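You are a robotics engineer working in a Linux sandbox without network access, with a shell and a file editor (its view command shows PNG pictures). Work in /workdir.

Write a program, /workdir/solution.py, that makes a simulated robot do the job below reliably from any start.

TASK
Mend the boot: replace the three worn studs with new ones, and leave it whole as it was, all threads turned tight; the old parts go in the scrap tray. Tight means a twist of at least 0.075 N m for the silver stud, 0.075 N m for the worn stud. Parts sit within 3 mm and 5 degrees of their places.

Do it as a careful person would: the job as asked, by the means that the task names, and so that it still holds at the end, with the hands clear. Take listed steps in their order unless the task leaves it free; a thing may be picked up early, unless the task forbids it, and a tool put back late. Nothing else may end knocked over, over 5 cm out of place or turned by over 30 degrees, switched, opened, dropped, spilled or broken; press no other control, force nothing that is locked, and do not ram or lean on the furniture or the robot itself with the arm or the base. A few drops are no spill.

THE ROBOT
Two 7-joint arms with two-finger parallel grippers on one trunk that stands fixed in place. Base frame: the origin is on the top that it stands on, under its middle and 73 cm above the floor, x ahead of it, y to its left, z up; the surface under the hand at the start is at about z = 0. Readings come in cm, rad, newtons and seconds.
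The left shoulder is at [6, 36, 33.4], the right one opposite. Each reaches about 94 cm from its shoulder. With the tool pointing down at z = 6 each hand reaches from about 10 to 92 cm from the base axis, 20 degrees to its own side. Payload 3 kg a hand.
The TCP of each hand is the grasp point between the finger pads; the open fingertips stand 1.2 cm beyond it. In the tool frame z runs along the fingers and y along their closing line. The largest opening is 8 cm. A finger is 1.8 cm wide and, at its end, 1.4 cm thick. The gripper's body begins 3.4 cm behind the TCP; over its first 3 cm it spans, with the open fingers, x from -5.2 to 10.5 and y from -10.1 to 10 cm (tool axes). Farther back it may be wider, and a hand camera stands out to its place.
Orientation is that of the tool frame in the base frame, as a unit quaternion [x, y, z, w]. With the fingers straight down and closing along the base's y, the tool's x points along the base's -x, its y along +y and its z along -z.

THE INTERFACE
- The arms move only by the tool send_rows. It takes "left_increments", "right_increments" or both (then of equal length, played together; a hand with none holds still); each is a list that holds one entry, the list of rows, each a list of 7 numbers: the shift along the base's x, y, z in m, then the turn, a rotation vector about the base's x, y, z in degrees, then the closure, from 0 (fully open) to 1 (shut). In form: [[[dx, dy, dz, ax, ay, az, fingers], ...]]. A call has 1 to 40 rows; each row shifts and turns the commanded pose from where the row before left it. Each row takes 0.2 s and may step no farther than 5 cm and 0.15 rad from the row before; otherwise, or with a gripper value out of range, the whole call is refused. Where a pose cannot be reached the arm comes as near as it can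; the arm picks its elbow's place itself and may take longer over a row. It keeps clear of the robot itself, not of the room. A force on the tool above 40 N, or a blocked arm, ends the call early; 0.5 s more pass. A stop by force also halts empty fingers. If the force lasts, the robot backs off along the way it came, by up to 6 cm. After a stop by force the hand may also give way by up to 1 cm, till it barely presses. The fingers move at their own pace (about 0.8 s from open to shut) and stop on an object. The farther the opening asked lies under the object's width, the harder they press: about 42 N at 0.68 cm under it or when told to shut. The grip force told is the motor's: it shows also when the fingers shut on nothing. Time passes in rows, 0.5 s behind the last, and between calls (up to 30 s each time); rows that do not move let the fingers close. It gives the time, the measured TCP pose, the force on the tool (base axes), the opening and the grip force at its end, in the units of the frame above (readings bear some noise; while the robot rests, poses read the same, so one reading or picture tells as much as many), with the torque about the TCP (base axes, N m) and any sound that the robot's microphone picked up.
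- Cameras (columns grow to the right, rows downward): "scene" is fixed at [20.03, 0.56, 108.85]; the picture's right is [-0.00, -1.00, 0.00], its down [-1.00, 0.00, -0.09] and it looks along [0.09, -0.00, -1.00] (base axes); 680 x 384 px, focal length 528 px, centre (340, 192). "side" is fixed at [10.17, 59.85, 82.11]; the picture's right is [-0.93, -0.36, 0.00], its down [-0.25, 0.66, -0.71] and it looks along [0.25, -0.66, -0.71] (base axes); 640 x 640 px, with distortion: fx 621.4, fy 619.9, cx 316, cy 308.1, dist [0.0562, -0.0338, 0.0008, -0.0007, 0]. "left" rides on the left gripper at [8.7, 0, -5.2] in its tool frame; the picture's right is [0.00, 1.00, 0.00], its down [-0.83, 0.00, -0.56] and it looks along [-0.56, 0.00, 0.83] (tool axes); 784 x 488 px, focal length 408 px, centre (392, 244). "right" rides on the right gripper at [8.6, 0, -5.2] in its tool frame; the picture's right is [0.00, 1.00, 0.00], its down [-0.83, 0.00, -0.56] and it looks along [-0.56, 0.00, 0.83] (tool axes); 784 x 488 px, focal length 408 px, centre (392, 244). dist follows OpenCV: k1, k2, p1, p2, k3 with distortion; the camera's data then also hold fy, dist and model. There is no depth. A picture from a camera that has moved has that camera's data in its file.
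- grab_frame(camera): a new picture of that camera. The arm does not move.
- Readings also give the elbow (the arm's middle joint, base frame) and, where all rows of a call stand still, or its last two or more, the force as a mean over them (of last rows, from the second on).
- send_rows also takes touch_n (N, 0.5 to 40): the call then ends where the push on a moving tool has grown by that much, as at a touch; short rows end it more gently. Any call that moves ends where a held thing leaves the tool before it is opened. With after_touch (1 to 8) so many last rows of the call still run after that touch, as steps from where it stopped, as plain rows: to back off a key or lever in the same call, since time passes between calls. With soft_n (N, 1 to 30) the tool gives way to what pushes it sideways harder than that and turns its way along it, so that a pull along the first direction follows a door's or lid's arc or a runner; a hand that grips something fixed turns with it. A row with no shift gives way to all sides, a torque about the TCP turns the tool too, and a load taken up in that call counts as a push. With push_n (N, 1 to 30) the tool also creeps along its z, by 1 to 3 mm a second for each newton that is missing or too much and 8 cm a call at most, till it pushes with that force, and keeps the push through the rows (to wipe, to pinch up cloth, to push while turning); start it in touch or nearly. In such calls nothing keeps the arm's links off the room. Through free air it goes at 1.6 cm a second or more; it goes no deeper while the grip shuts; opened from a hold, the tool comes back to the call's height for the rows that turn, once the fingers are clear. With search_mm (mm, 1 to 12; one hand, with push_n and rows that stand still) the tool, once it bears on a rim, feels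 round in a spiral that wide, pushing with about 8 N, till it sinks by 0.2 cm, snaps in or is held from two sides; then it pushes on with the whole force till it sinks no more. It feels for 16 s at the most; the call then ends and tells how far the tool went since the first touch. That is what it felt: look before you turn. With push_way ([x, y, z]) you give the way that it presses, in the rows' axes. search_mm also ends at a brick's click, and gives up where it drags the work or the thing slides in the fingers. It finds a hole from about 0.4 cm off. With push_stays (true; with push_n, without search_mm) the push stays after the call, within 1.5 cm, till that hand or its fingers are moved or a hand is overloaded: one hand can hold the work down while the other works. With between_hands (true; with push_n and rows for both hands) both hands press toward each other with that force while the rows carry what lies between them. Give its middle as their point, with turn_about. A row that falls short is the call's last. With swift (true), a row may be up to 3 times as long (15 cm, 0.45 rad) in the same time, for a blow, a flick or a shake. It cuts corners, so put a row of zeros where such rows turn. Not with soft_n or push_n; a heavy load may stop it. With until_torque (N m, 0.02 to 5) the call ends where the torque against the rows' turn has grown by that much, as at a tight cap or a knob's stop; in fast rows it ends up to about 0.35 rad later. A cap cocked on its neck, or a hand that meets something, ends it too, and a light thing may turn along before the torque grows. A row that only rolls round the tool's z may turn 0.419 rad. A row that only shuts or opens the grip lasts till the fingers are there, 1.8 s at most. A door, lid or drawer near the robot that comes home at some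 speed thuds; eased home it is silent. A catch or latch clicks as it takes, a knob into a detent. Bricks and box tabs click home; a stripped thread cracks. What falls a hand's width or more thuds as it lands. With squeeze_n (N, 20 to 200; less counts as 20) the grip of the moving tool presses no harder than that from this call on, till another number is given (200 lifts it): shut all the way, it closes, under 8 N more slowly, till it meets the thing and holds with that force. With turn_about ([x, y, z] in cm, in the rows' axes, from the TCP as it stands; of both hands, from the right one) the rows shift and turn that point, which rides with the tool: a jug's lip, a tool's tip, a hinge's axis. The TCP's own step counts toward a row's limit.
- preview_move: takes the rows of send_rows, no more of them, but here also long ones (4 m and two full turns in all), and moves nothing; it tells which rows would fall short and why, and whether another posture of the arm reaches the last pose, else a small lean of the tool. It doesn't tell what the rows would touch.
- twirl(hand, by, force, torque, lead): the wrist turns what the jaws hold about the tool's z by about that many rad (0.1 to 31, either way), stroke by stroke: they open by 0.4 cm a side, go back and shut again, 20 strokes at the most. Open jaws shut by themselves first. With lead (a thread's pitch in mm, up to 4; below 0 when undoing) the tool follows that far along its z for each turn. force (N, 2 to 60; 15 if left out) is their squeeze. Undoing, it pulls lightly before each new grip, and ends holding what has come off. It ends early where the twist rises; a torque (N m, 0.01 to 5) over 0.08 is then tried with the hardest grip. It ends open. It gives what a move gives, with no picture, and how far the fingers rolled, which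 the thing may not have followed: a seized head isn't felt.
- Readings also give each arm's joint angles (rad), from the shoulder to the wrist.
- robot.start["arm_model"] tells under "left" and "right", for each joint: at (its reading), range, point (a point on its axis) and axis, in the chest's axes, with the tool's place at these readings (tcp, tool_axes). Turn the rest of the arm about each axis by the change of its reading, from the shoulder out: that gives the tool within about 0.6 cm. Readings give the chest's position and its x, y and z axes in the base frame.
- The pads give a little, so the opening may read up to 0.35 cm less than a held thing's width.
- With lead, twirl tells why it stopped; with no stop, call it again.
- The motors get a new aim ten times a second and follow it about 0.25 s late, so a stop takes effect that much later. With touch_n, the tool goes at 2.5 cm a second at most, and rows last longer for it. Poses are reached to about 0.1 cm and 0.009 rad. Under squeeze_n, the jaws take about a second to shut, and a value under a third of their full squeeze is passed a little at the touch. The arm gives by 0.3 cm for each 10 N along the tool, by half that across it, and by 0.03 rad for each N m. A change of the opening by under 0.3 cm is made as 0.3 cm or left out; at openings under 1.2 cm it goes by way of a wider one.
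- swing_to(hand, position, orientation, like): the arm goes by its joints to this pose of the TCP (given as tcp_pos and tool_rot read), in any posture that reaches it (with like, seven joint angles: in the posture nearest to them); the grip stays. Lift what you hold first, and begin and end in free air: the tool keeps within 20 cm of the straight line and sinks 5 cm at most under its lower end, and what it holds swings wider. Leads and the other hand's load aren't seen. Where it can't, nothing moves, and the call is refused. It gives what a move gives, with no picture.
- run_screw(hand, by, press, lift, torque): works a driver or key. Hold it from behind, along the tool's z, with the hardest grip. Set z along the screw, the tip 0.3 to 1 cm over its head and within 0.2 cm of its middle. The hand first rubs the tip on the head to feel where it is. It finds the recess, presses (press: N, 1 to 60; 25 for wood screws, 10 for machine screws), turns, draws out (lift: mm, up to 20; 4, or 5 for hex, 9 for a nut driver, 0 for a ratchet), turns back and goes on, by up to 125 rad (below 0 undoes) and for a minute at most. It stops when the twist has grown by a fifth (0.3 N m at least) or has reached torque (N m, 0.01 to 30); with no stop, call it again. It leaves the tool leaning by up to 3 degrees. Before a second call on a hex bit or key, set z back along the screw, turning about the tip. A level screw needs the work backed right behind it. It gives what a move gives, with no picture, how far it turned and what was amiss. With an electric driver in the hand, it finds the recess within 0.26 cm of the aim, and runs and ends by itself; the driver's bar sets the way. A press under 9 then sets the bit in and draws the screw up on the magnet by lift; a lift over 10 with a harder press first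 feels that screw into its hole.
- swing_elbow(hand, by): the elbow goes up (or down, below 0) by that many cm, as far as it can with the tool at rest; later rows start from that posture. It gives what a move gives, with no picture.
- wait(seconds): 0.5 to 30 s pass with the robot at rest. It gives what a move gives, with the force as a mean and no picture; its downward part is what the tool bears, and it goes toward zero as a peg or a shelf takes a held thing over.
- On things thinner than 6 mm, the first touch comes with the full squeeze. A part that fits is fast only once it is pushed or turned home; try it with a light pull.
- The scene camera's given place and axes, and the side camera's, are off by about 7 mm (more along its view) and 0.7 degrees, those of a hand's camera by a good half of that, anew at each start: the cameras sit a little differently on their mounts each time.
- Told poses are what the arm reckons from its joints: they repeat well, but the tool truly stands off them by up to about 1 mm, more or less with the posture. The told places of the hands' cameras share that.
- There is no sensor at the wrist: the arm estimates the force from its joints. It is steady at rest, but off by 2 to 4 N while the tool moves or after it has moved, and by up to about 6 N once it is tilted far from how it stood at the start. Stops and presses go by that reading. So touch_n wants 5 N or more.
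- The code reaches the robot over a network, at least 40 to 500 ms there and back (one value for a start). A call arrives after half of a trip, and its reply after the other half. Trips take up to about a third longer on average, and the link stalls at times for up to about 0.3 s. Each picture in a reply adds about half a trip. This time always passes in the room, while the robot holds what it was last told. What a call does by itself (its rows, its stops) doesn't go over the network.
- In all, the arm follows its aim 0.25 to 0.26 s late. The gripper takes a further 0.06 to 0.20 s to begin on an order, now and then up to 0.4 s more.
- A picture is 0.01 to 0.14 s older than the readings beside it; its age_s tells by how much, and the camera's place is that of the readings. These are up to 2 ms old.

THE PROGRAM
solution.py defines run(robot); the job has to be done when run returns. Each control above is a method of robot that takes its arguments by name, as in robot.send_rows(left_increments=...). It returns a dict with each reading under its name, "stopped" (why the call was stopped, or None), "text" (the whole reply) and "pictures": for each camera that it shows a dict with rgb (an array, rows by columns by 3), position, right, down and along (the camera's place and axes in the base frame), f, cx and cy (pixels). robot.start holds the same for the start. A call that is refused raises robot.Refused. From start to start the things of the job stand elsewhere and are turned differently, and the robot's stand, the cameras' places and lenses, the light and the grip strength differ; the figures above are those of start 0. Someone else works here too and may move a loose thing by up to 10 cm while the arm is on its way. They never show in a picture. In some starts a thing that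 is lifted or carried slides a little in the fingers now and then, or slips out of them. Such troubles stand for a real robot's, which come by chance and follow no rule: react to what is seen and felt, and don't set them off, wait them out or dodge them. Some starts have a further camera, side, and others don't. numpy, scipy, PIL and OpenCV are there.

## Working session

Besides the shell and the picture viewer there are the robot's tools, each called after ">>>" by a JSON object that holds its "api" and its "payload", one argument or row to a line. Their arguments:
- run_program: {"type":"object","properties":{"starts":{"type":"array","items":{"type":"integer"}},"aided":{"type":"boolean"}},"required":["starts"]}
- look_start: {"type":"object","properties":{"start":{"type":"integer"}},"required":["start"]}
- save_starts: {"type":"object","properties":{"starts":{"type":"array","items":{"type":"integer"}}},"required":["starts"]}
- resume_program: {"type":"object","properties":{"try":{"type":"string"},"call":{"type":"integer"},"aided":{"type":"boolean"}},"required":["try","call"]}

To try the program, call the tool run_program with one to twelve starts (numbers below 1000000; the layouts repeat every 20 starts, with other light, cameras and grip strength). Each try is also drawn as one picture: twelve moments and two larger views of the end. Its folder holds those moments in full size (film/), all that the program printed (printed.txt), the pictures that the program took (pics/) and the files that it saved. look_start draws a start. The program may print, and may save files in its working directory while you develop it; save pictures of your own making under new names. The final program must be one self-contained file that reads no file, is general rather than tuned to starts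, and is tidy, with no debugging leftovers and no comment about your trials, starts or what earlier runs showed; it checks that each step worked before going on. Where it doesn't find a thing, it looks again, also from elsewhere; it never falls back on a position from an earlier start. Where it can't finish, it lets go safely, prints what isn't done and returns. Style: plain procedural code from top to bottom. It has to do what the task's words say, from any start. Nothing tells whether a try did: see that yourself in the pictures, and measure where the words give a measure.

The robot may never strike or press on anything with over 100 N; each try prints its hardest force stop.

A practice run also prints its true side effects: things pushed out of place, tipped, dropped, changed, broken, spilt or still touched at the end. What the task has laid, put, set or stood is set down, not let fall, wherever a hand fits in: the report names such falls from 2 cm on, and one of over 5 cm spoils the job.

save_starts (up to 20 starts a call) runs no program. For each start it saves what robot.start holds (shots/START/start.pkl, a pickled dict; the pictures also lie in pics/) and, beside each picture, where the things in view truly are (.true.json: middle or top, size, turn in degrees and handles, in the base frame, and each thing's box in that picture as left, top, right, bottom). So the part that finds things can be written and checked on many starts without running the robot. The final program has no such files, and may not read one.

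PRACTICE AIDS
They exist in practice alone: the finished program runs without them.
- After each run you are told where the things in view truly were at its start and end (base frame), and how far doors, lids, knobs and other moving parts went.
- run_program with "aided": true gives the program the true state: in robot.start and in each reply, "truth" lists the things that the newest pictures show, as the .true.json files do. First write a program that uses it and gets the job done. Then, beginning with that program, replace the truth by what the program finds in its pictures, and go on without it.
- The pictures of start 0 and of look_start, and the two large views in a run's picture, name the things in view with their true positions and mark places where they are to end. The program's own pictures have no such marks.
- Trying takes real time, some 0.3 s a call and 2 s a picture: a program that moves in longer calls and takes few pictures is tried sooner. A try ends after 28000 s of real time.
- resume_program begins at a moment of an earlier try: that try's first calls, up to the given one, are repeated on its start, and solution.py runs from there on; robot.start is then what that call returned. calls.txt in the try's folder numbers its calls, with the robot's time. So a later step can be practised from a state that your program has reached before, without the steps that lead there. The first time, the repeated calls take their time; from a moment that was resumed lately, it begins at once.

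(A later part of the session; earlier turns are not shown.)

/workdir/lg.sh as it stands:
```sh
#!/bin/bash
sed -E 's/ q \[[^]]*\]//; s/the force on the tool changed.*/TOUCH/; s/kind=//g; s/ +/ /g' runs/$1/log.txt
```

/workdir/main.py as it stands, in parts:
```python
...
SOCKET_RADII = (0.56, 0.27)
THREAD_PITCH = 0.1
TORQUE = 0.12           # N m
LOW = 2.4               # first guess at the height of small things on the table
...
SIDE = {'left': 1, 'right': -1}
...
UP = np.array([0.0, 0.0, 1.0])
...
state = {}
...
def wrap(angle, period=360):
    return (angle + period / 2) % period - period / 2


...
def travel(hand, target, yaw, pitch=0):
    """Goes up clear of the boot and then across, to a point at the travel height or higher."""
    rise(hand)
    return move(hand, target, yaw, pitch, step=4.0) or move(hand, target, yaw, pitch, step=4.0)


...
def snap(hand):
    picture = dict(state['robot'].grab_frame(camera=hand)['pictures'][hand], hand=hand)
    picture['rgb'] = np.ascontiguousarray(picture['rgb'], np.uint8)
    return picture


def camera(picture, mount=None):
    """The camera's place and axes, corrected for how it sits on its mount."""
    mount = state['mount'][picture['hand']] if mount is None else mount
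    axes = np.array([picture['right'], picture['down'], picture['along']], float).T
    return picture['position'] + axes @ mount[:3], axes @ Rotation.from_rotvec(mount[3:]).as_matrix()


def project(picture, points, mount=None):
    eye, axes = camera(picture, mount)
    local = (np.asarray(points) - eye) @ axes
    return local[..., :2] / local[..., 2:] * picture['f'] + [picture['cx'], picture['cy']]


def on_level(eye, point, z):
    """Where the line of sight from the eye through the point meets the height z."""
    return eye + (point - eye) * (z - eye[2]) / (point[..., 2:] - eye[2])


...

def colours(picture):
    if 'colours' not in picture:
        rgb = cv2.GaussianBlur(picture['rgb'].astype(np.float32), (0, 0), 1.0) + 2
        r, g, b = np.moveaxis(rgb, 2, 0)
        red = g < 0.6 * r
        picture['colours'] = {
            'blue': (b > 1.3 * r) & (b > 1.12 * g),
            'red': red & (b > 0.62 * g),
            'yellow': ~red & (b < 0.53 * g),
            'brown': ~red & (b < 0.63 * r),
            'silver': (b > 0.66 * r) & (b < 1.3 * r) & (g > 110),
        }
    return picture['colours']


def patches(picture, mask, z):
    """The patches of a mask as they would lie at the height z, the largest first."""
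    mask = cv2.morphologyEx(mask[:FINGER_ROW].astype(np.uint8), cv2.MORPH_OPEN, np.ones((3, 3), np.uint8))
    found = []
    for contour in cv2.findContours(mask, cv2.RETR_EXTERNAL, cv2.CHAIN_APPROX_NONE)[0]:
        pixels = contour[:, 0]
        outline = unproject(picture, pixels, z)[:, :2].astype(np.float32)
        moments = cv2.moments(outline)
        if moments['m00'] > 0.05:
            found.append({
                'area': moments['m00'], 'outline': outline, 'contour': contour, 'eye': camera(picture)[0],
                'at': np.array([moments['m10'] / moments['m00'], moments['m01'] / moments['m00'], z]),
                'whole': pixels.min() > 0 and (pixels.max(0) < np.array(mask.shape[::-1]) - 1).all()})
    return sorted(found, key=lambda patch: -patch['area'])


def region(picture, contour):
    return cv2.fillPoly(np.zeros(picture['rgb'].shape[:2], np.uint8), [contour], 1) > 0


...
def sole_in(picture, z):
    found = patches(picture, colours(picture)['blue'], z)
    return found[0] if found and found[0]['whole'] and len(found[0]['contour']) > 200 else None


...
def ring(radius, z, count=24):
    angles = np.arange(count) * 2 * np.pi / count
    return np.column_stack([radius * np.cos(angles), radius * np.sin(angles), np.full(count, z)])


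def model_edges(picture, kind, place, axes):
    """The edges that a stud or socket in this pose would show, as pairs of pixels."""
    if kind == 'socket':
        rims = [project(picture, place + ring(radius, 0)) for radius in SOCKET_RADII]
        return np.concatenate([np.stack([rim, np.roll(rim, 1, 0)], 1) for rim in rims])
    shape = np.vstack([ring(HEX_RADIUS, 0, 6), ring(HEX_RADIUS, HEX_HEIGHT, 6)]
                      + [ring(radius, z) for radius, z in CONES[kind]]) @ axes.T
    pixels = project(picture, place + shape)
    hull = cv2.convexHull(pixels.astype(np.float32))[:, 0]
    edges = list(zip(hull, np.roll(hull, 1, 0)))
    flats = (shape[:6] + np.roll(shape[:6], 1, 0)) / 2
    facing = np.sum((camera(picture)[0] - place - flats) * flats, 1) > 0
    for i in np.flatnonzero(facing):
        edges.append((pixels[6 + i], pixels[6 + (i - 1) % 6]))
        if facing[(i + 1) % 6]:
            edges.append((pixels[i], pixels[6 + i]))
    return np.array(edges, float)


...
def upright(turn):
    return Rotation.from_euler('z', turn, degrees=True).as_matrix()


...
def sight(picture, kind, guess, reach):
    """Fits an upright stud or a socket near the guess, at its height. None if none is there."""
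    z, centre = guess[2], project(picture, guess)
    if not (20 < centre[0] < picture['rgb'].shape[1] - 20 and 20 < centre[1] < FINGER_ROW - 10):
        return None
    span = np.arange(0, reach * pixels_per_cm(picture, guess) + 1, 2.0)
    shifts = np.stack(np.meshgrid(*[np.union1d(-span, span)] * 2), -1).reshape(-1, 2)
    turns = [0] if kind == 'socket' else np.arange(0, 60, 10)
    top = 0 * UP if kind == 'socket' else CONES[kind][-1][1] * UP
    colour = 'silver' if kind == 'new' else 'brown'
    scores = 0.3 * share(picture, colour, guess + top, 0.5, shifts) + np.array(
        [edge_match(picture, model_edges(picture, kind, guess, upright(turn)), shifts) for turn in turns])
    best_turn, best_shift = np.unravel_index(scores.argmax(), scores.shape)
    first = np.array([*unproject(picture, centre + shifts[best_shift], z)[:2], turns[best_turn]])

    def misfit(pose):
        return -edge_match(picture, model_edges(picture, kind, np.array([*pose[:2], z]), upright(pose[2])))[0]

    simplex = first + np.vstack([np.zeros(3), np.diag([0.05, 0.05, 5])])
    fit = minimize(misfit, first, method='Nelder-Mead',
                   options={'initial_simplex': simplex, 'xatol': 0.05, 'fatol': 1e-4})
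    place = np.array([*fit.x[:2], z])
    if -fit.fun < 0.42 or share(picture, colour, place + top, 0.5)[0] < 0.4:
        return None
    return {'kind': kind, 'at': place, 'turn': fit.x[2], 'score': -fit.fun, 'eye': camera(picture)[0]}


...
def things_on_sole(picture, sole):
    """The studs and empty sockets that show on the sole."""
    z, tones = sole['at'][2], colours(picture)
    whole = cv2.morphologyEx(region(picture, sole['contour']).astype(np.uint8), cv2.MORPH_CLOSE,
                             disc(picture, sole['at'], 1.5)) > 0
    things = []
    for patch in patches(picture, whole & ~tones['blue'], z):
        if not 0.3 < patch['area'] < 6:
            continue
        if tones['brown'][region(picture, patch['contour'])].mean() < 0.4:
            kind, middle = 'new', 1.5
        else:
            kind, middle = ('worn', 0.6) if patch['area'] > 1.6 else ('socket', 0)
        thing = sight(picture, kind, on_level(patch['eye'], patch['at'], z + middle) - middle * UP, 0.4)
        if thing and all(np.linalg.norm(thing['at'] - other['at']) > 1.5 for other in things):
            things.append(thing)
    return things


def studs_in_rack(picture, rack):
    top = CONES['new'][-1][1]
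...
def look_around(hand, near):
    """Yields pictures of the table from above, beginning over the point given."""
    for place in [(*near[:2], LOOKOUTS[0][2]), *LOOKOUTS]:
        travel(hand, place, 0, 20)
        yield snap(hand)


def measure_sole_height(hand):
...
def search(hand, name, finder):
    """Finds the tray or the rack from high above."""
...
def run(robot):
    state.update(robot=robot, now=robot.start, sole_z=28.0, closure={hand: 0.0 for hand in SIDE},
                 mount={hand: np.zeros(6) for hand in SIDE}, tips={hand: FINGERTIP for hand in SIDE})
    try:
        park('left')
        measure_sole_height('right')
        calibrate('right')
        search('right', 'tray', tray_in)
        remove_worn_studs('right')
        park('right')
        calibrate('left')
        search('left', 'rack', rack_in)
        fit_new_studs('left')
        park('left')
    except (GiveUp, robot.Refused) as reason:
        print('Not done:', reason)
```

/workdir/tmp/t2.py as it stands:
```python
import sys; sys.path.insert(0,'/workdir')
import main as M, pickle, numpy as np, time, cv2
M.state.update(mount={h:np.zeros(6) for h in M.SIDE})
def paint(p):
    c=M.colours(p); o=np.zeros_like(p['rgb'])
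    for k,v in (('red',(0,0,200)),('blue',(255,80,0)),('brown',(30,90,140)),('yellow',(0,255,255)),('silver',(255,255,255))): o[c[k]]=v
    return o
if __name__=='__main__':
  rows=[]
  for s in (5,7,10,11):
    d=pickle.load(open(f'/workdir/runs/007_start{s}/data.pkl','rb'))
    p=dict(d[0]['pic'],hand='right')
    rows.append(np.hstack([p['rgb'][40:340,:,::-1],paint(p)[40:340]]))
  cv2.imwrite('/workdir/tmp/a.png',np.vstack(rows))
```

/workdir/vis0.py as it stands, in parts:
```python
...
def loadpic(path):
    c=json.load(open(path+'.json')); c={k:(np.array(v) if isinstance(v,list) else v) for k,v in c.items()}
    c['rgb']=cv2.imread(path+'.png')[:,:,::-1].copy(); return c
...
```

View /workdir/tmp/a.png

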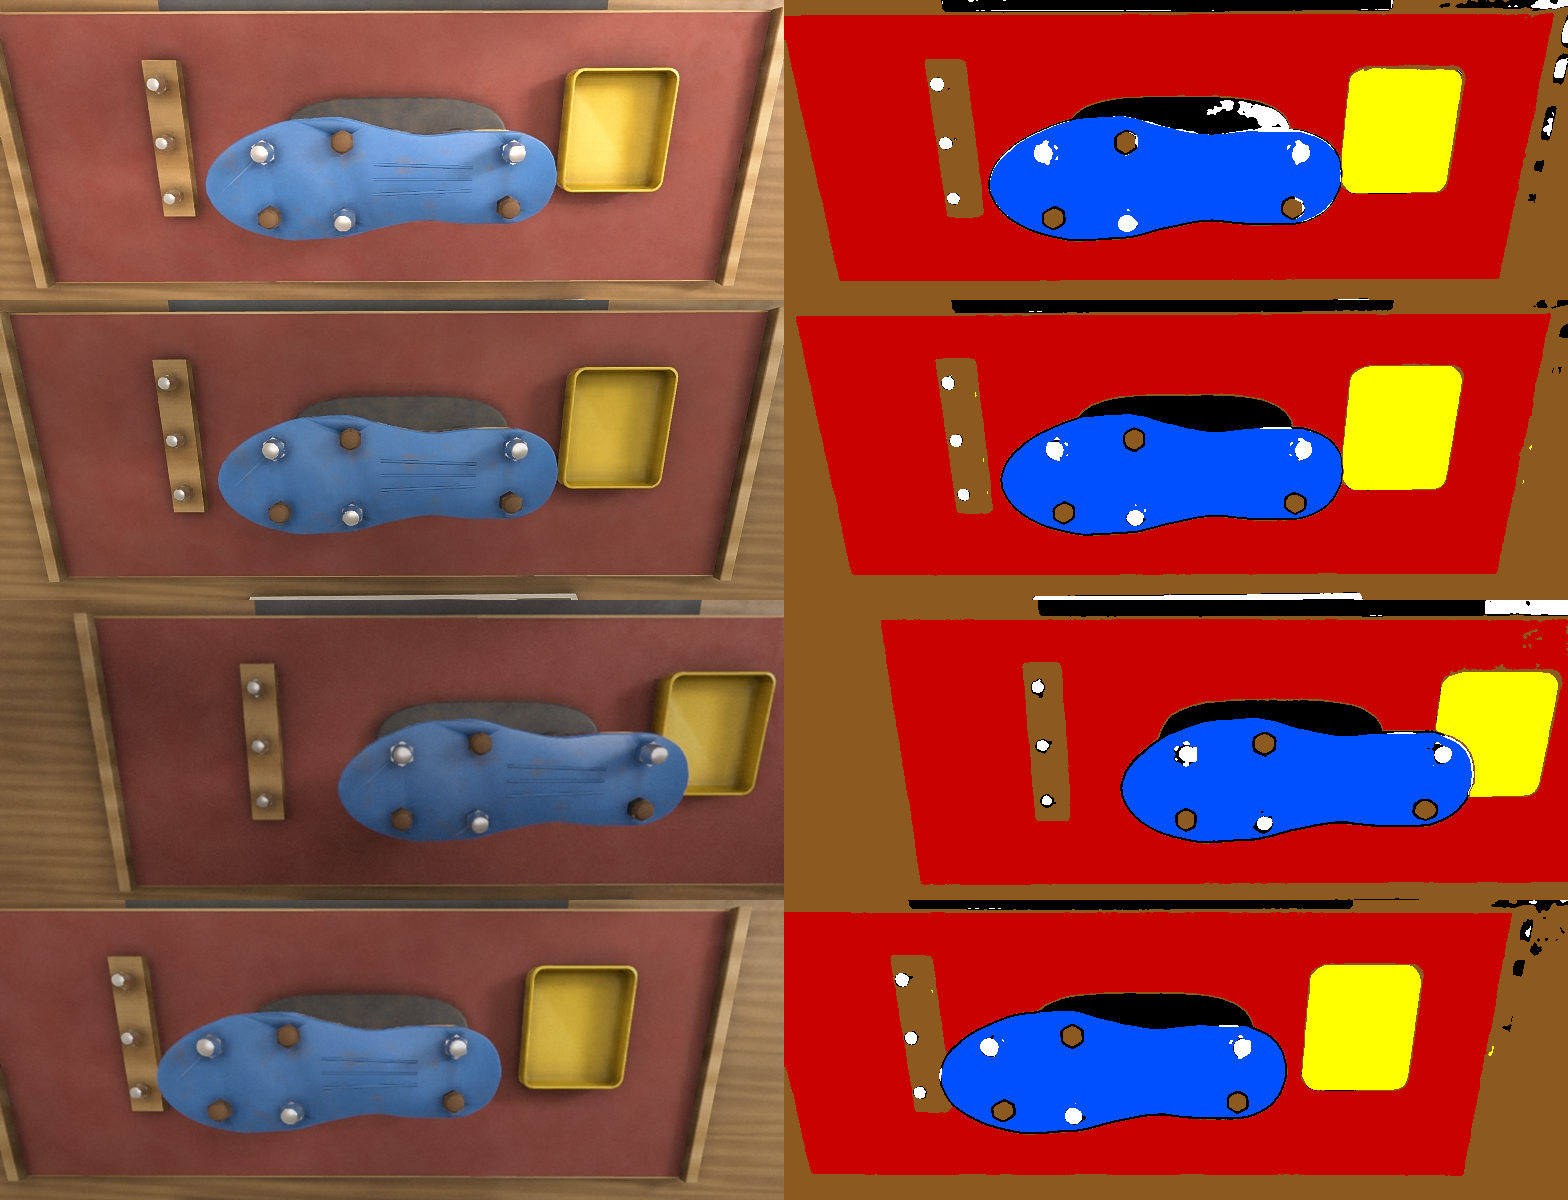

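```bash
cd /workdir; cat > pk.py <<'E'
import glob,re,json,cv2,numpy as np,sys,os
sys.path.insert(0,'/workdir')
from vis0 import loadpic
def index(run):
    log=open(f'/workdir/runs/{run}/log.txt').read().split('\n')
    nums=[int(re.search(r'#(\d+)',l).group(1)) for l in log if ' PIC ' in l]
    files=sorted([f[:-4] for f in glob.glob(f'/workdir/runs/{run}/pics/*.png') if not os.path.basename(f).startswith('000')],key=lambda f:int(os.path.basename(f).split('_')[0]))
    return dict(zip(nums,files[-len(nums):]))
def mounts(run):
    m={'left':np.zeros(6),'right':np.zeros(6)}; h=None
    for l in open(f'/workdir/runs/{run}/log.txt'):
        if '>> calibrate' in l: h='left' if 'left' in l else 'right'
        if ' mount [' in l:
            v=[np.array(x.split(),float) for x in re.findall(r'\[([^]]*)\]',l)]; m[h]=np.r_[v[0],np.radians(v[1])]
    return m
def get(run,n):
    f=index(run)[n]; return dict(loadpic(f),hand=f.split('_')[-1])
E
cat > tmp/pair.py <<'E'
import sys; sys.path.insert(0,'/workdir'); sys.path.insert(0,'/workdir/tmp')
import main as M, numpy as np, cv2, pk
from t2 import paint
rows=[]
for a in sys.argv[1:]:
    r,n=a.split(':'); p=pk.get(r,int(n))
    im=p['rgb'][:,:,::-1].copy(); cv2.putText(im,a,(5,15),0,0.5,(0,255,0),1)
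    rows.append(np.hstack([im,paint(p)])[:350])
cv2.imwrite('/workdir/tmp/a.png',np.vstack(rows))
E
python3 tmp/pair.py 009_start2:181 009_start3:125 009_start6:154 009_start8:155 009_start9:139; head -12 runs/009_start2/calls.txt | cut -c1-150;  ./lg.sh 009_start2 | head -14 | cut -c1-100
```

```text
1 1.7 s send_rows
2 4.2 s send_rows
3 5.0 s send_rows
4 5.8 s send_rows
5 5.8 s grab_frame
6 7.1 s send_rows
7 7.1 s grab_frame
8 8.1 s send_rows
9 8.9 s send_rows
10 9.7 s send_rows
11 9.7 s grab_frame
12 13.5 s send_rows
 1.7 #1 . send_ l 5 [54.98, 38.04, 52.0] F [-0.2, 0.8, 0.1] w 8.01 
 0.0 #1 TRUTH [('silver', [32.3, 9.3, 17.3], 0, -90.0), ('silver', [27.0, -24.0, 3.0], 0, -90.0), ('
 1.7 #1 >> measure_sole_height [right]
 4.2 #2 . send_ r 10 [34.86, -0.05, 39.96] F [1.9, -0.3, 0.0] w 8.01 
 1.7 #2 TRUTH [('mounte', [34.5, -0.4, 9.0], 0, -90.0), ('red wo', [35.0, -0.5, 1.2], 0, -90.0)]
 5.0 #3 . send_ r 1 [35.14, 0.01, 40.01] F [2.0, 0.0, -1.9] w 8.01 
 5.8 #4 . send_ r 1 [34.98, 0.01, 40.03] F [1.7, 0.1, -0.5] w 8.01 
 5.8 #5 PIC right
 7.1 #6 . send_ r 3 [34.99, 6.0, 40.09] F [1.8, 0.3, 0.9] w 8.01 
 5.8 #6 TRUTH [('scrap ', [32.0, 24.5, 2.5], 0, -90.0)]
 7.1 #7 PIC right
 7.1 #7 = crossing [[{area=416.70 at=[37.05 -1.12 2.4 ]} {area=416.13 at=[37.02 -3.83 2.4 ]}]] -> [[
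 7.1 #7 << measure_sole_height -> None
 7.1 #7 >> calibrate [right]
```

View /workdir/tmp/a.png

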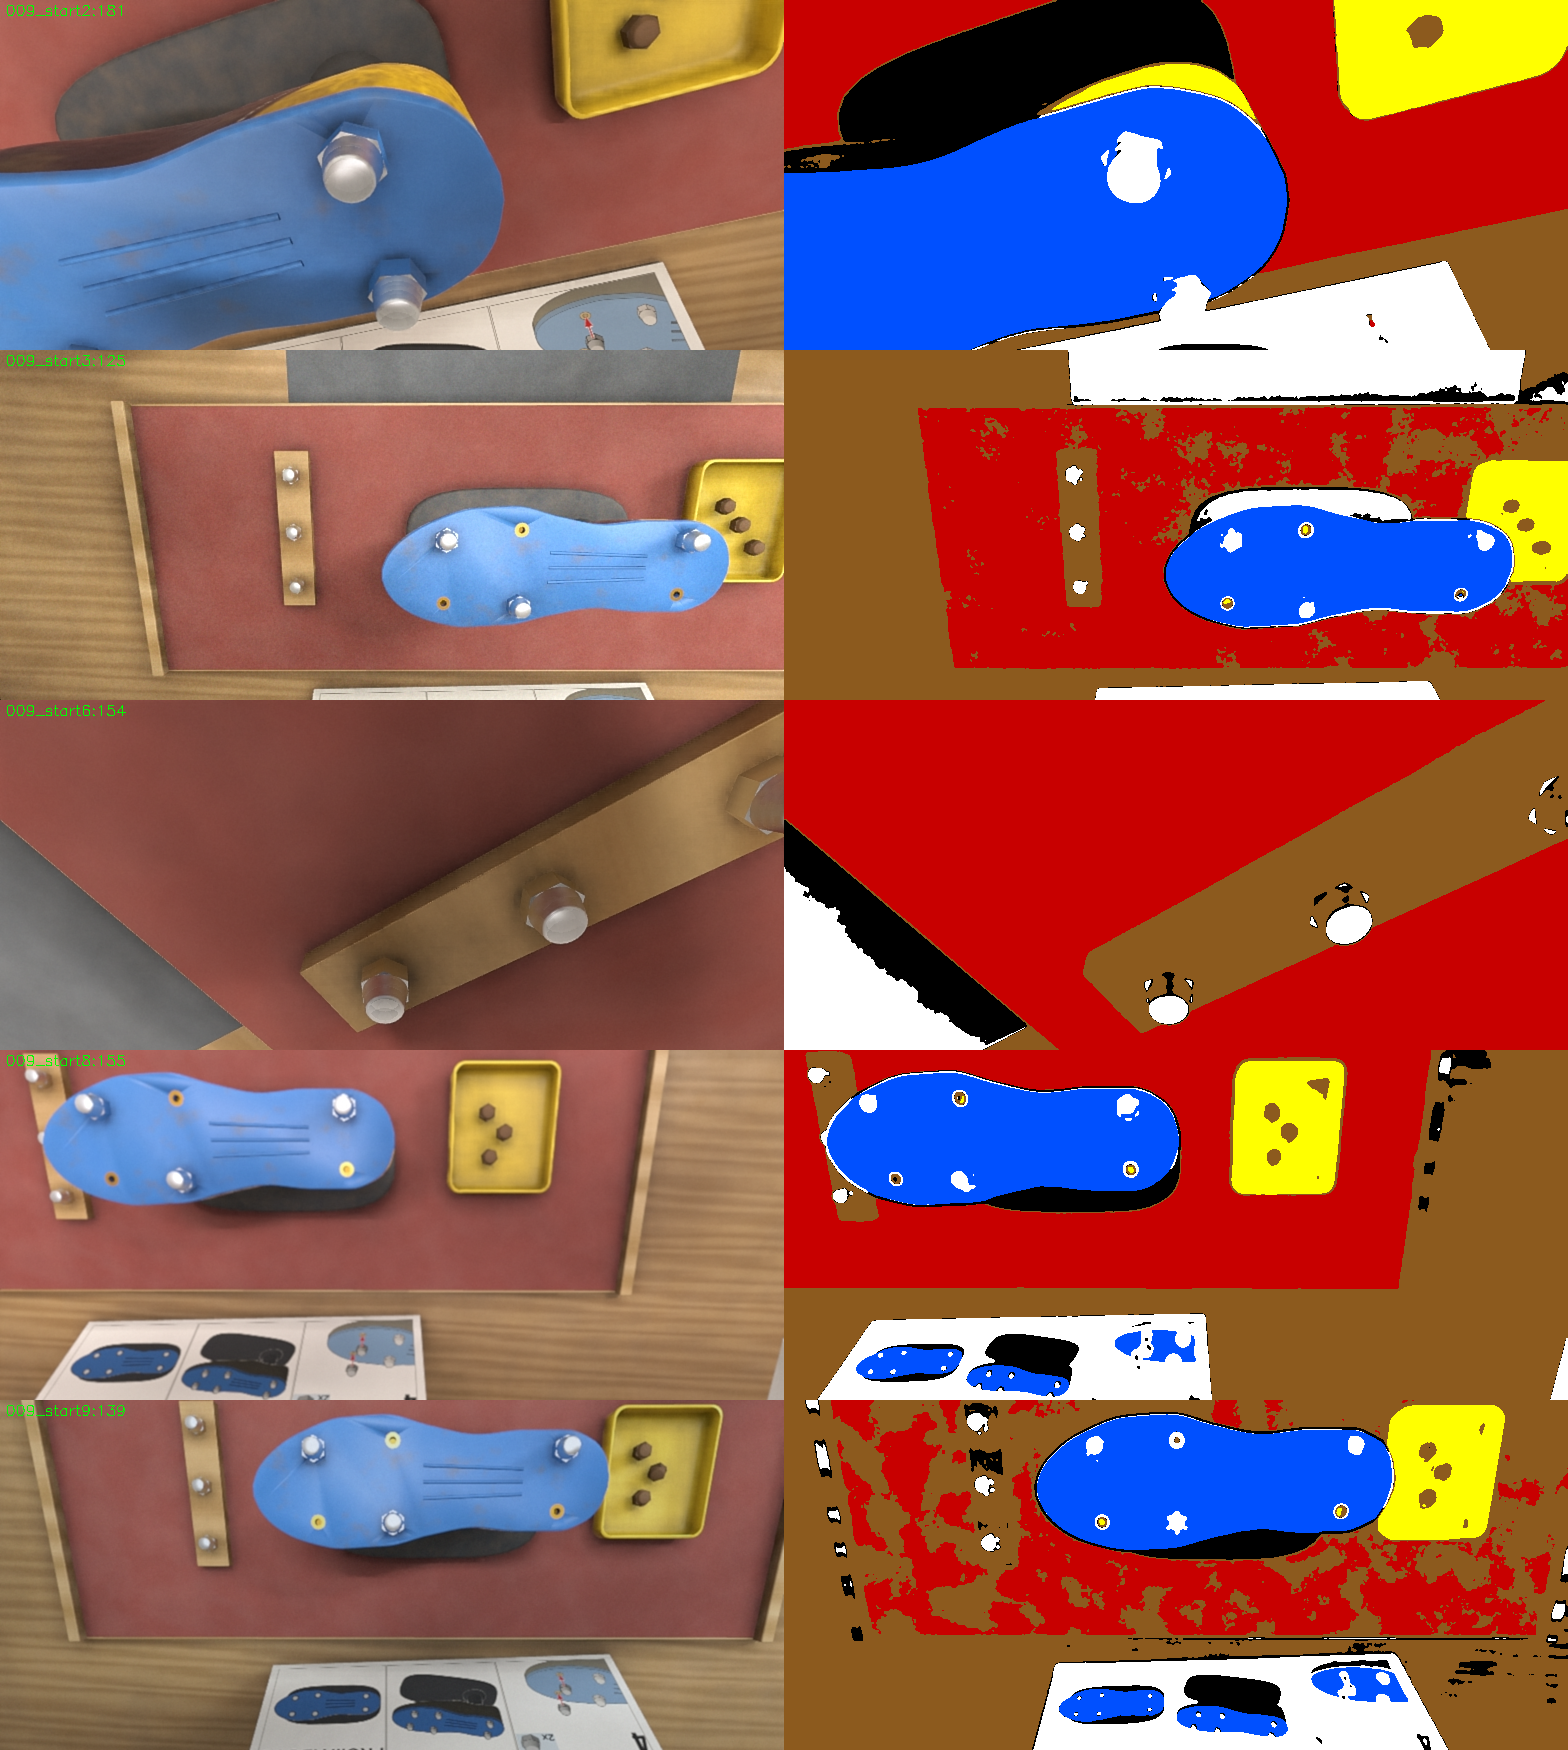

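```bash
cd /workdir; cat > tmp/cs.py <<'E'
import sys; sys.path.insert(0,'/workdir')
import main as M, numpy as np, cv2, pk,re
np.set_printoptions(suppress=True,precision=2,linewidth=220)
DY={0:0,1:-5,2:0,3:-5,4:-5,5:-5,6:-5,7:-5,8:-5,9:-5,10:5,11:-10}
def col(p,X,r):
    px=M.project(p,np.array(X)+np.vstack([M.ring(r,0),M.ring(r*.6,0)])).astype(np.float32)
    return np.median(cv2.remap(p['rgb'].astype(np.float32),px[None],None,cv2.INTER_LINEAR)[0],0)
for s,dy in DY.items():
    run=f'009_start{s}'; M.state['mount']=pk.mounts(run); idx=pk.index(run)
    for h in ('right','left'):
        n=[k for k,f in idx.items() if f.endswith(h)]
        if not n: continue
        p=pk.get(run,n[2] if h=='right' else n[0])
        pts={'board':((25,-14+dy,1.2),1.5),'sole':((34.5,-6+dy,16.7),1),'rack':((30,-24+dy,2.4),.6),'tray':((27.5,26+dy,1.6),.8),'silver':((32.3,-9.1+dy,18.5),.3),'rsil':((27,-24+dy,4.2),.3),'worn':((31.6,-3.3+dy,17.9),.4) if h=='right' else ((31.6,-3.3+dy,16.7),.45)}
        o=f'{s:2d} {h[0]} '
        for k,(X,r) in pts.items():
            c=col(p,X,r)+1e-3; o+=f'{k} {c[1]:3.0f} {c[1]/c[0]:.2f} {c[2]/c[0]:.2f} | '
        print(o)
E
python3 tmp/cs.py
```

```text
 0 r board  89 0.56 0.48 | sole 154 1.48 2.04 | rack 158 0.79 0.52 | tray 189 0.82 0.30 | silver 235 0.97 0.93 | rsil 202 0.96 0.90 | worn 112 0.75 0.53 | 
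 0 l board  82 0.56 0.49 | sole 122 1.44 2.01 | rack 153 0.80 0.53 | tray 126 0.83 0.31 | silver 227 0.97 0.95 | rsil 207 0.96 0.93 | worn 155 0.80 0.36 | 
 1 r board  88 0.57 0.50 | sole 152 1.45 2.01 | rack 153 0.80 0.53 | tray 171 0.83 0.30 | silver 242 0.99 0.97 | rsil 197 0.97 0.93 | worn 112 0.76 0.56 | 
 1 l board  94 0.57 0.50 | sole 133 1.47 2.04 | rack 171 0.80 0.54 | tray 148 0.83 0.31 | silver 219 0.98 0.95 | rsil 212 0.98 0.93 | worn 177 0.82 0.42 | 
 2 r board 106 0.59 0.52 | sole 144 1.48 2.08 | rack 166 0.82 0.54 | tray 215 0.85 0.34 | silver 230 1.00 0.96 | rsil 204 0.99 0.95 | worn 112 0.78 0.56 | 
 2 l board  81 0.55 0.48 | sole 117 1.34 1.83 | rack 149 0.78 0.52 | tray 126 0.81 0.31 | silver 221 0.97 0.95 | rsil 183 0.95 0.90 | worn 147 0.79 0.39 | 
 3 r board  94 0.57 0.51 | sole 163 1.46 2.03 | rack 162 0.81 0.54 | tray 198 0.84 0.31 | silver 225 0.99 0.97 | rsil 193 0.96 0.90 | worn 116 0.76 0.55 | 
 4 r board  84 0.55 0.46 | sole 135 1.44 1.95 | rack 139 0.78 0.49 | tray 165 0.81 0.28 | silver 228 0.97 0.91 | rsil 198 0.95 0.87 | worn  93 0.74 0.51 | 
 4 l board  90 0.55 0.46 | sole 129 1.40 1.86 | rack 155 0.78 0.49 | tray 144 0.80 0.28 | silver 219 0.96 0.89 | rsil 228 0.97 0.90 | worn 162 0.77 0.34 | 
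 5 r board  84 0.54 0.46 | sole 151 1.42 1.92 | rack 147 0.76 0.49 | tray 171 0.79 0.27 | silver 239 0.96 0.91 | rsil 210 0.93 0.87 | worn 110 0.74 0.52 | 
 5 l board  94 0.53 0.45 | sole 147 1.35 1.82 | rack 164 0.75 0.48 | tray 165 0.77 0.26 | silver 249 0.98 0.94 | rsil 221 0.92 0.84 | worn 183 0.77 0.35 | 
 6 r board  89 0.57 0.50 | sole 152 1.47 2.05 | rack 153 0.80 0.53 | tray 188 0.84 0.32 | silver 211 0.98 0.95 | rsil 183 0.96 0.92 | worn 109 0.76 0.55 | 
 6 l board  93 0.57 0.50 | sole 129 1.48 2.07 | rack 175 0.80 0.55 | tray 147 0.83 0.34 | silver 166 0.96 0.95 | rsil 175 0.93 0.86 | worn 177 0.80 0.41 | 
 7 r board  69 0.54 0.46 | sole 119 1.47 2.02 | rack 122 0.78 0.49 | tray 146 0.81 0.26 | silver 194 0.96 0.90 | rsil 171 0.95 0.87 | worn  84 0.74 0.51 | 
 7 l board  81 0.54 0.45 | sole 119 1.40 1.91 | rack 149 0.77 0.49 | tray 139 0.80 0.26 | silver 186 0.94 0.87 | rsil 174 0.92 0.81 | worn 149 0.75 0.38 | 
 8 r board 101 0.57 0.52 | sole 163 1.46 2.07 | rack 170 0.81 0.55 | tray 206 0.84 0.32 | silver 253 1.00 0.99 | rsil 231 0.99 0.96 | worn 120 0.77 0.57 | 
 8 l board  98 0.56 0.52 | sole 141 1.41 2.05 | rack 180 0.80 0.56 | tray 162 0.82 0.33 | silver 247 0.99 0.99 | rsil 218 0.96 0.96 | worn 179 0.77 0.42 | 
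 9 r board  94 0.57 0.50 | sole 158 1.44 1.99 | rack 159 0.80 0.53 | tray 179 0.84 0.31 | silver 212 0.97 0.93 | rsil 188 0.96 0.91 | worn 114 0.76 0.55 | 
 9 l board  90 0.59 0.56 | sole 127 1.57 2.34 | rack 166 0.84 0.61 | tray 158 0.87 0.36 | silver 162 1.01 1.05 | rsil 156 0.95 0.88 | worn 158 0.87 0.71 | 
10 r board  65 0.54 0.47 | sole 105 1.42 1.99 | rack 112 0.76 0.50 | tray 132 0.80 0.29 | silver 190 0.96 0.92 | rsil 163 0.94 0.89 | worn  76 0.73 0.52 | 
10 l board  91 0.56 0.48 | sole 140 1.44 1.99 | rack 165 0.79 0.52 | tray 164 0.82 0.30 | silver 246 0.98 0.95 | rsil 209 0.96 0.90 | worn 167 0.77 0.38 | 
11 r board  75 0.54 0.47 | sole 127 1.47 2.06 | rack 136 0.79 0.51 | tray 135 0.80 0.25 | silver 205 0.96 0.92 | rsil 184 0.95 0.90 | worn  90 0.74 0.52 | 
11 l board  67 0.48 0.37 | sole 105 1.32 1.70 | rack 125 0.70 0.41 | tray 110 0.71 0.19 | silver 155 0.85 0.74 | rsil 160 0.85 0.74 | worn 120 0.70 0.31 | 
```

```bash
cd /workdir; python3 - <<'E'
s=open('main.py').read()
a=s.index("def colours(picture):"); b=s.index("def patches(")
s=s[:a]+'''def reddish(r, g, b):
    return (r > 1.4 * g) & (g - b < 0.33 * (r - b))


def balance_white(picture):
    """Learns a camera's colour cast from the red board."""
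    pixels = picture['rgb'].reshape(-1, 3).astype(float)
    board = pixels[reddish(*pixels.T)]
    if len(board) > 20000:
        tone = np.median(board, 0)
        state['gain'][picture['hand']] = BOARD_TONE / tone * tone[1] / BOARD_TONE[1]


def colours(picture):
    if 'colours' not in picture:
        rgb = cv2.GaussianBlur(picture['rgb'].astype(np.float32), (0, 0), 1.0) + 1
        r, g, b = np.moveaxis(rgb * state['gain'][picture['hand']], 2, 0)
        red = reddish(r, g, b)
        picture['colours'] = {
            'red': red,
            'blue': (b > 1.3 * r) & (b > 1.12 * g),
            'yellow': ~red & (b < 0.53 * g),
            'brown': ~red & (b < 0.7 * r),
            'brass': ~red & (b < 0.92 * r),
            'silver': (b > 0.74 * r) & (b < 1.3 * r) & (g > 90),
        }
    return picture['colours']


'''+s[b:]
s=s.replace("THREAD_PITCH = 0.1\n","TOP_COLOUR = {'new': 'silver', 'worn': 'brown', 'socket': 'brass'}\nBOARD_TONE = np.array([1.0, 0.56, 0.49])\nTHREAD_PITCH = 0.1\n")
s=s.replace("    colour = 'silver' if kind == 'new' else 'brown'\n","    colour = TOP_COLOUR[kind]\n")
s=s.replace('''    flats = (shape[:6]''','''    if kind == 'new':
        rim = pixels[12:36]
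        near = (shape[12:36] - shape[12:36].mean(0)) @ (camera(picture)[0] - place) > 0
        edges += list(zip(rim[near], np.roll(rim, 1, 0)[near]))
    flats = (shape[:6]''')
a=s.index("        if tones['brown'][region(picture, patch['contour'])]"); b=s.index("    return things\n\n\ndef studs_in_rack")
s=s[:a]+'''        fits = [sight(picture, kind, on_level(patch['eye'], patch['at'], z + middle) - middle * UP, 0.4)
                for kind, middle in (('new', 1.5), ('worn', 0.6), ('socket', 0))]
        thing = max(filter(None, fits), key=lambda fit: fit['score'], default=None)
        if thing and all(np.linalg.norm(thing['at'] - other['at']) > 1.5 for other in things):
            things.append(thing)
'''+s[b:]
s=s.replace("if -fit.fun < 0.42 or","if -fit.fun < 0.36 or")
s=s.replace("""        travel(hand, place, 0, 20)
        yield snap(hand)""","""        travel(hand, place, 0, 20)
        picture = snap(hand)
        balance_white(picture)
        yield picture""")
s=s.replace("mount={hand: np.zeros(6) for hand in SIDE},","mount={hand: np.zeros(6) for hand in SIDE}, gain={hand: np.ones(3) for hand in SIDE},")
open('main.py','w').write(s)
E
cat >> pk.py <<'E'
def setup(M,run):
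    M.state['mount']=mounts(run); M.state['gain']={h:np.ones(3) for h in M.SIDE}; idx=index(run)
    for h in M.SIDE:
        n=[k for k,f in idx.items() if f.endswith(h)]
        if n: M.balance_white(get(run,n[0]))
    return idx
def draw(M,p,kind,at,axes,half=60,k=3,label=''):
    c=M.project(p,at+0.6*axes[:,2]).round().astype(int); im=cv2.copyMakeBorder(p['rgb'][:,:,::-1],199,199,199,199,0)
    im=cv2.resize(im[c[1]-half+199:c[1]+half+199,c[0]-half+199:c[0]+half+199],None,fx=k,fy=k,interpolation=cv2.INTER_CUBIC)
    for e in M.model_edges(p,kind,at,axes):
        a,b=((e-c+half+.5)*k-.5).round().astype(int); cv2.line(im,tuple(a),tuple(b),(0,255,0),1)
    cv2.putText(im,label,(3,14),0,0.5,(255,255,255),1); return im
def sheet(ims,n,f='/workdir/tmp/a.png'):
    ims=ims+[np.zeros_like(ims[0])]*(-len(ims)%n)
    cv2.imwrite(f,np.vstack([np.hstack(ims[i:i+n]) for i in range(0,len(ims),n)]))
E
cat > tmp/t3.py <<'E'
import sys; sys.path.insert(0,'/workdir')
import main as M, numpy as np, cv2, pk,re,collections
np.set_printoptions(suppress=True,precision=2,linewidth=220)
for s in range(12):
    run=f'009_start{s}'; idx=pk.setup(M,run); out=[]
    for n in idx:
        p=pk.get(run,n)
        if p['position'][2]<42: continue
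        so=M.sole_in(p,16.7)
        if not so or not 130<so['area']<320: out.append('-'); continue
        th=M.things_on_sole(p,so); c=collections.Counter(t['kind'][0] for t in th)
        out.append(f"{c['n']}{c['w']}{c['s']}"+('' if len(th)==6 else f'!#{n}')+f"({min(t['score'] for t in th):.2f})")
    print(s,' '.join(out))
E
time python3 tmp/t3.py
```

```text
0 330(0.58) 330(0.57) 330(0.60) 330(0.59) 330(0.59) 321(0.58) 312(0.59) 303(0.60) 303(0.62) 303(0.59) 303(0.61) 402(0.61) 501(0.60) 600(0.61)
1 330(0.62) 330(0.57) 330(0.61) 330(0.60) 330(0.60) 321(0.60) 312(0.60) 303(0.60) 303(0.60) 303(0.58) 303(0.60) 303(0.60) 402(0.60) 402(0.60) 501(0.60) 600(0.61)
2 330(0.63) 330(0.62) 330(0.60) 330(0.62) 330(0.64) 321(0.62) 312(0.63) 303(0.65) 303(0.63) 303(0.61) 303(0.60)
3 330(0.58) 330(0.56) 330(0.61) 330(0.61) 330(0.60) 321(0.61) 312(0.60) 303(0.60) 303(0.57) 303(0.57) - 303(0.61) 303(0.57)
4 330(0.60) 330(0.60) 330(0.62) 330(0.63) 330(0.63) 321(0.60) 312(0.61) 303(0.63) 303(0.61) 303(0.64) 303(0.63) 402(0.63) 501(0.62) 600(0.61)
5 330(0.58) 330(0.54) 330(0.61) 330(0.60) 330(0.61) 321(0.60) 312(0.61) 303(0.61) 303(0.62) 303(0.61) 303(0.61) 402(0.61) 501(0.60) 600(0.60)
6 330(0.56) 330(0.57) 330(0.61) 330(0.62) 330(0.60) 321(0.59) 312(0.59) 303(0.61) 303(0.62) 303(0.60) 303(0.61) 303(0.61) 303(0.60) 303(0.61) 303(0.62) 303(0.60) 303(0.62) 303(0.62) 303(0.61) 303(0.61) 303(0.62) 303(0.61)
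7 330(0.59) 330(0.59) 330(0.63) 330(0.64) 330(0.65) 321(0.62) 312(0.63) 303(0.63) 303(0.64) 303(0.63) 303(0.63) 402(0.61) 501(0.63) 600(0.63)
8 330(0.61) 330(0.60) 330(0.62) 330(0.65) 330(0.62) 321(0.62) 312(0.66) 303(0.65) 303(0.60) 303(0.59) 303(0.60) 303(0.58) 303(0.57) 303(0.59) 303(0.57) - 303(0.61) 303(0.58)
9 330(0.56) 330(0.57) 330(0.60) 330(0.59) 330(0.60) 321(0.61) 312(0.60) 303(0.61) 303(0.58) 303(0.56) 303(0.58) - 303(0.61) 303(0.56)
10 330(0.58) 330(0.58) 330(0.59) 330(0.59) 330(0.59) 321(0.56) 312(0.58) 303(0.59) 303(0.59) 303(0.58) 303(0.58) 303(0.59) 402(0.59) 402(0.57) 501(0.59) 600(0.58)
11 330(0.56) 330(0.56) 330(0.60) 330(0.61) 330(0.61) 321(0.61) 312(0.60) 303(0.60) 303(0.60) 303(0.58) 303(0.60) 402(0.59) 501(0.59) 600(0.58)
real	2m8.702s
user	2m7.792s
sys	0m0.996s
```

```bash
cd /workdir; cat > tmp/t4.py <<'E'
import sys; sys.path.insert(0,'/workdir')
import main as M, numpy as np, cv2, pk,re,collections
np.set_printoptions(suppress=True,precision=2,linewidth=220)
res=[]
for s in range(12):
    run=f'009_start{s}'; idx=pk.setup(M,run); k=0
    for l in open(f'runs/{run}/log.txt'):
        m=re.search(r'#(\d+)\s+= look_closely \[(\w+) (\w+) \[([^]]*)\]',l)
        if not m: continue
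        n=int(m.group(1)); 
        if n not in idx: continue
        if s==6:
            k+=1
            if k>5: break
        p=pk.get(run,n); g=np.array(m.group(4).split(),float)
        r=M.sight(p,m.group(3),g,1.0)
        res.append((r['score'] if r else 0,run,n,m.group(3),g,r,pk.draw(M,p,m.group(3),r['at'] if r else g,M.upright(r['turn'] if r else 0),half=50,label=f"{s}:{n} {r and round(r['score'],2)} {r and round(r['turn']%60)}")))
res.sort(key=lambda r:r[0])
print(len(res),np.percentile([r[0] for r in res],[0,5,25,50,100]))
print('rack turns',np.round([M.wrap(r[5]['turn'],60) for r in res if r[5] and r[4][2]<5]))
print('rack errs',np.round([[M.wrap(r[5]['at'][0]-27,6),M.wrap(r[5]['at'][1]+24,5)] for r in res if r[5] and r[4][2]<5],2).T)
print('worn turns',np.round([M.wrap(r[5]['turn'],60) for r in res if r[5] and r[3]=='worn']))
pk.sheet([r[6] for r in res[:15]],5)
E
time python3 tmp/t4.py
```

```text
190 [0.4  0.5  0.57 0.59 0.68]
rack turns [-4.  1.  0. -1.  0. -2.  0.  0.  1.  1. -1. -1.  1.  1.  1.  0. -0. -1. -1. -0.  0.  0. -0. -0.]
rack errs [[ 0.34  0.25 -0.08 -0.06  0.06 -0.04 -0.02 -0.08  0.01  0.01 -0.04  0.05 -0.01  0.08  0.05  0.01  0.07  0.05 -0.05 -0.05 -0.   -0.05  0.01  0.03]
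 [ 0.45  0.41 -0.12  0.07  0.08 -0.03 -0.13  0.09 -0.12  0.07  0.05  0.03 -0.05  0.12  0.04 -0.04  0.03  0.12 -0.02 -0.01  0.07  0.   -0.06  0.06]]
worn turns [-19. -22. -12.   1.   0.   1.  -0.   1.   1.   1.   1.   2.  -1.   1.   1.   1.  -1.   1.   0.  -1.   1.   1.  -1.   0.   0.   0.  -0.   1.   1.  -1.   0.  -0.  -1.  -0.  -0.   0.]
real	0m33.866s
user	0m35.033s
sys	0m1.488s
```

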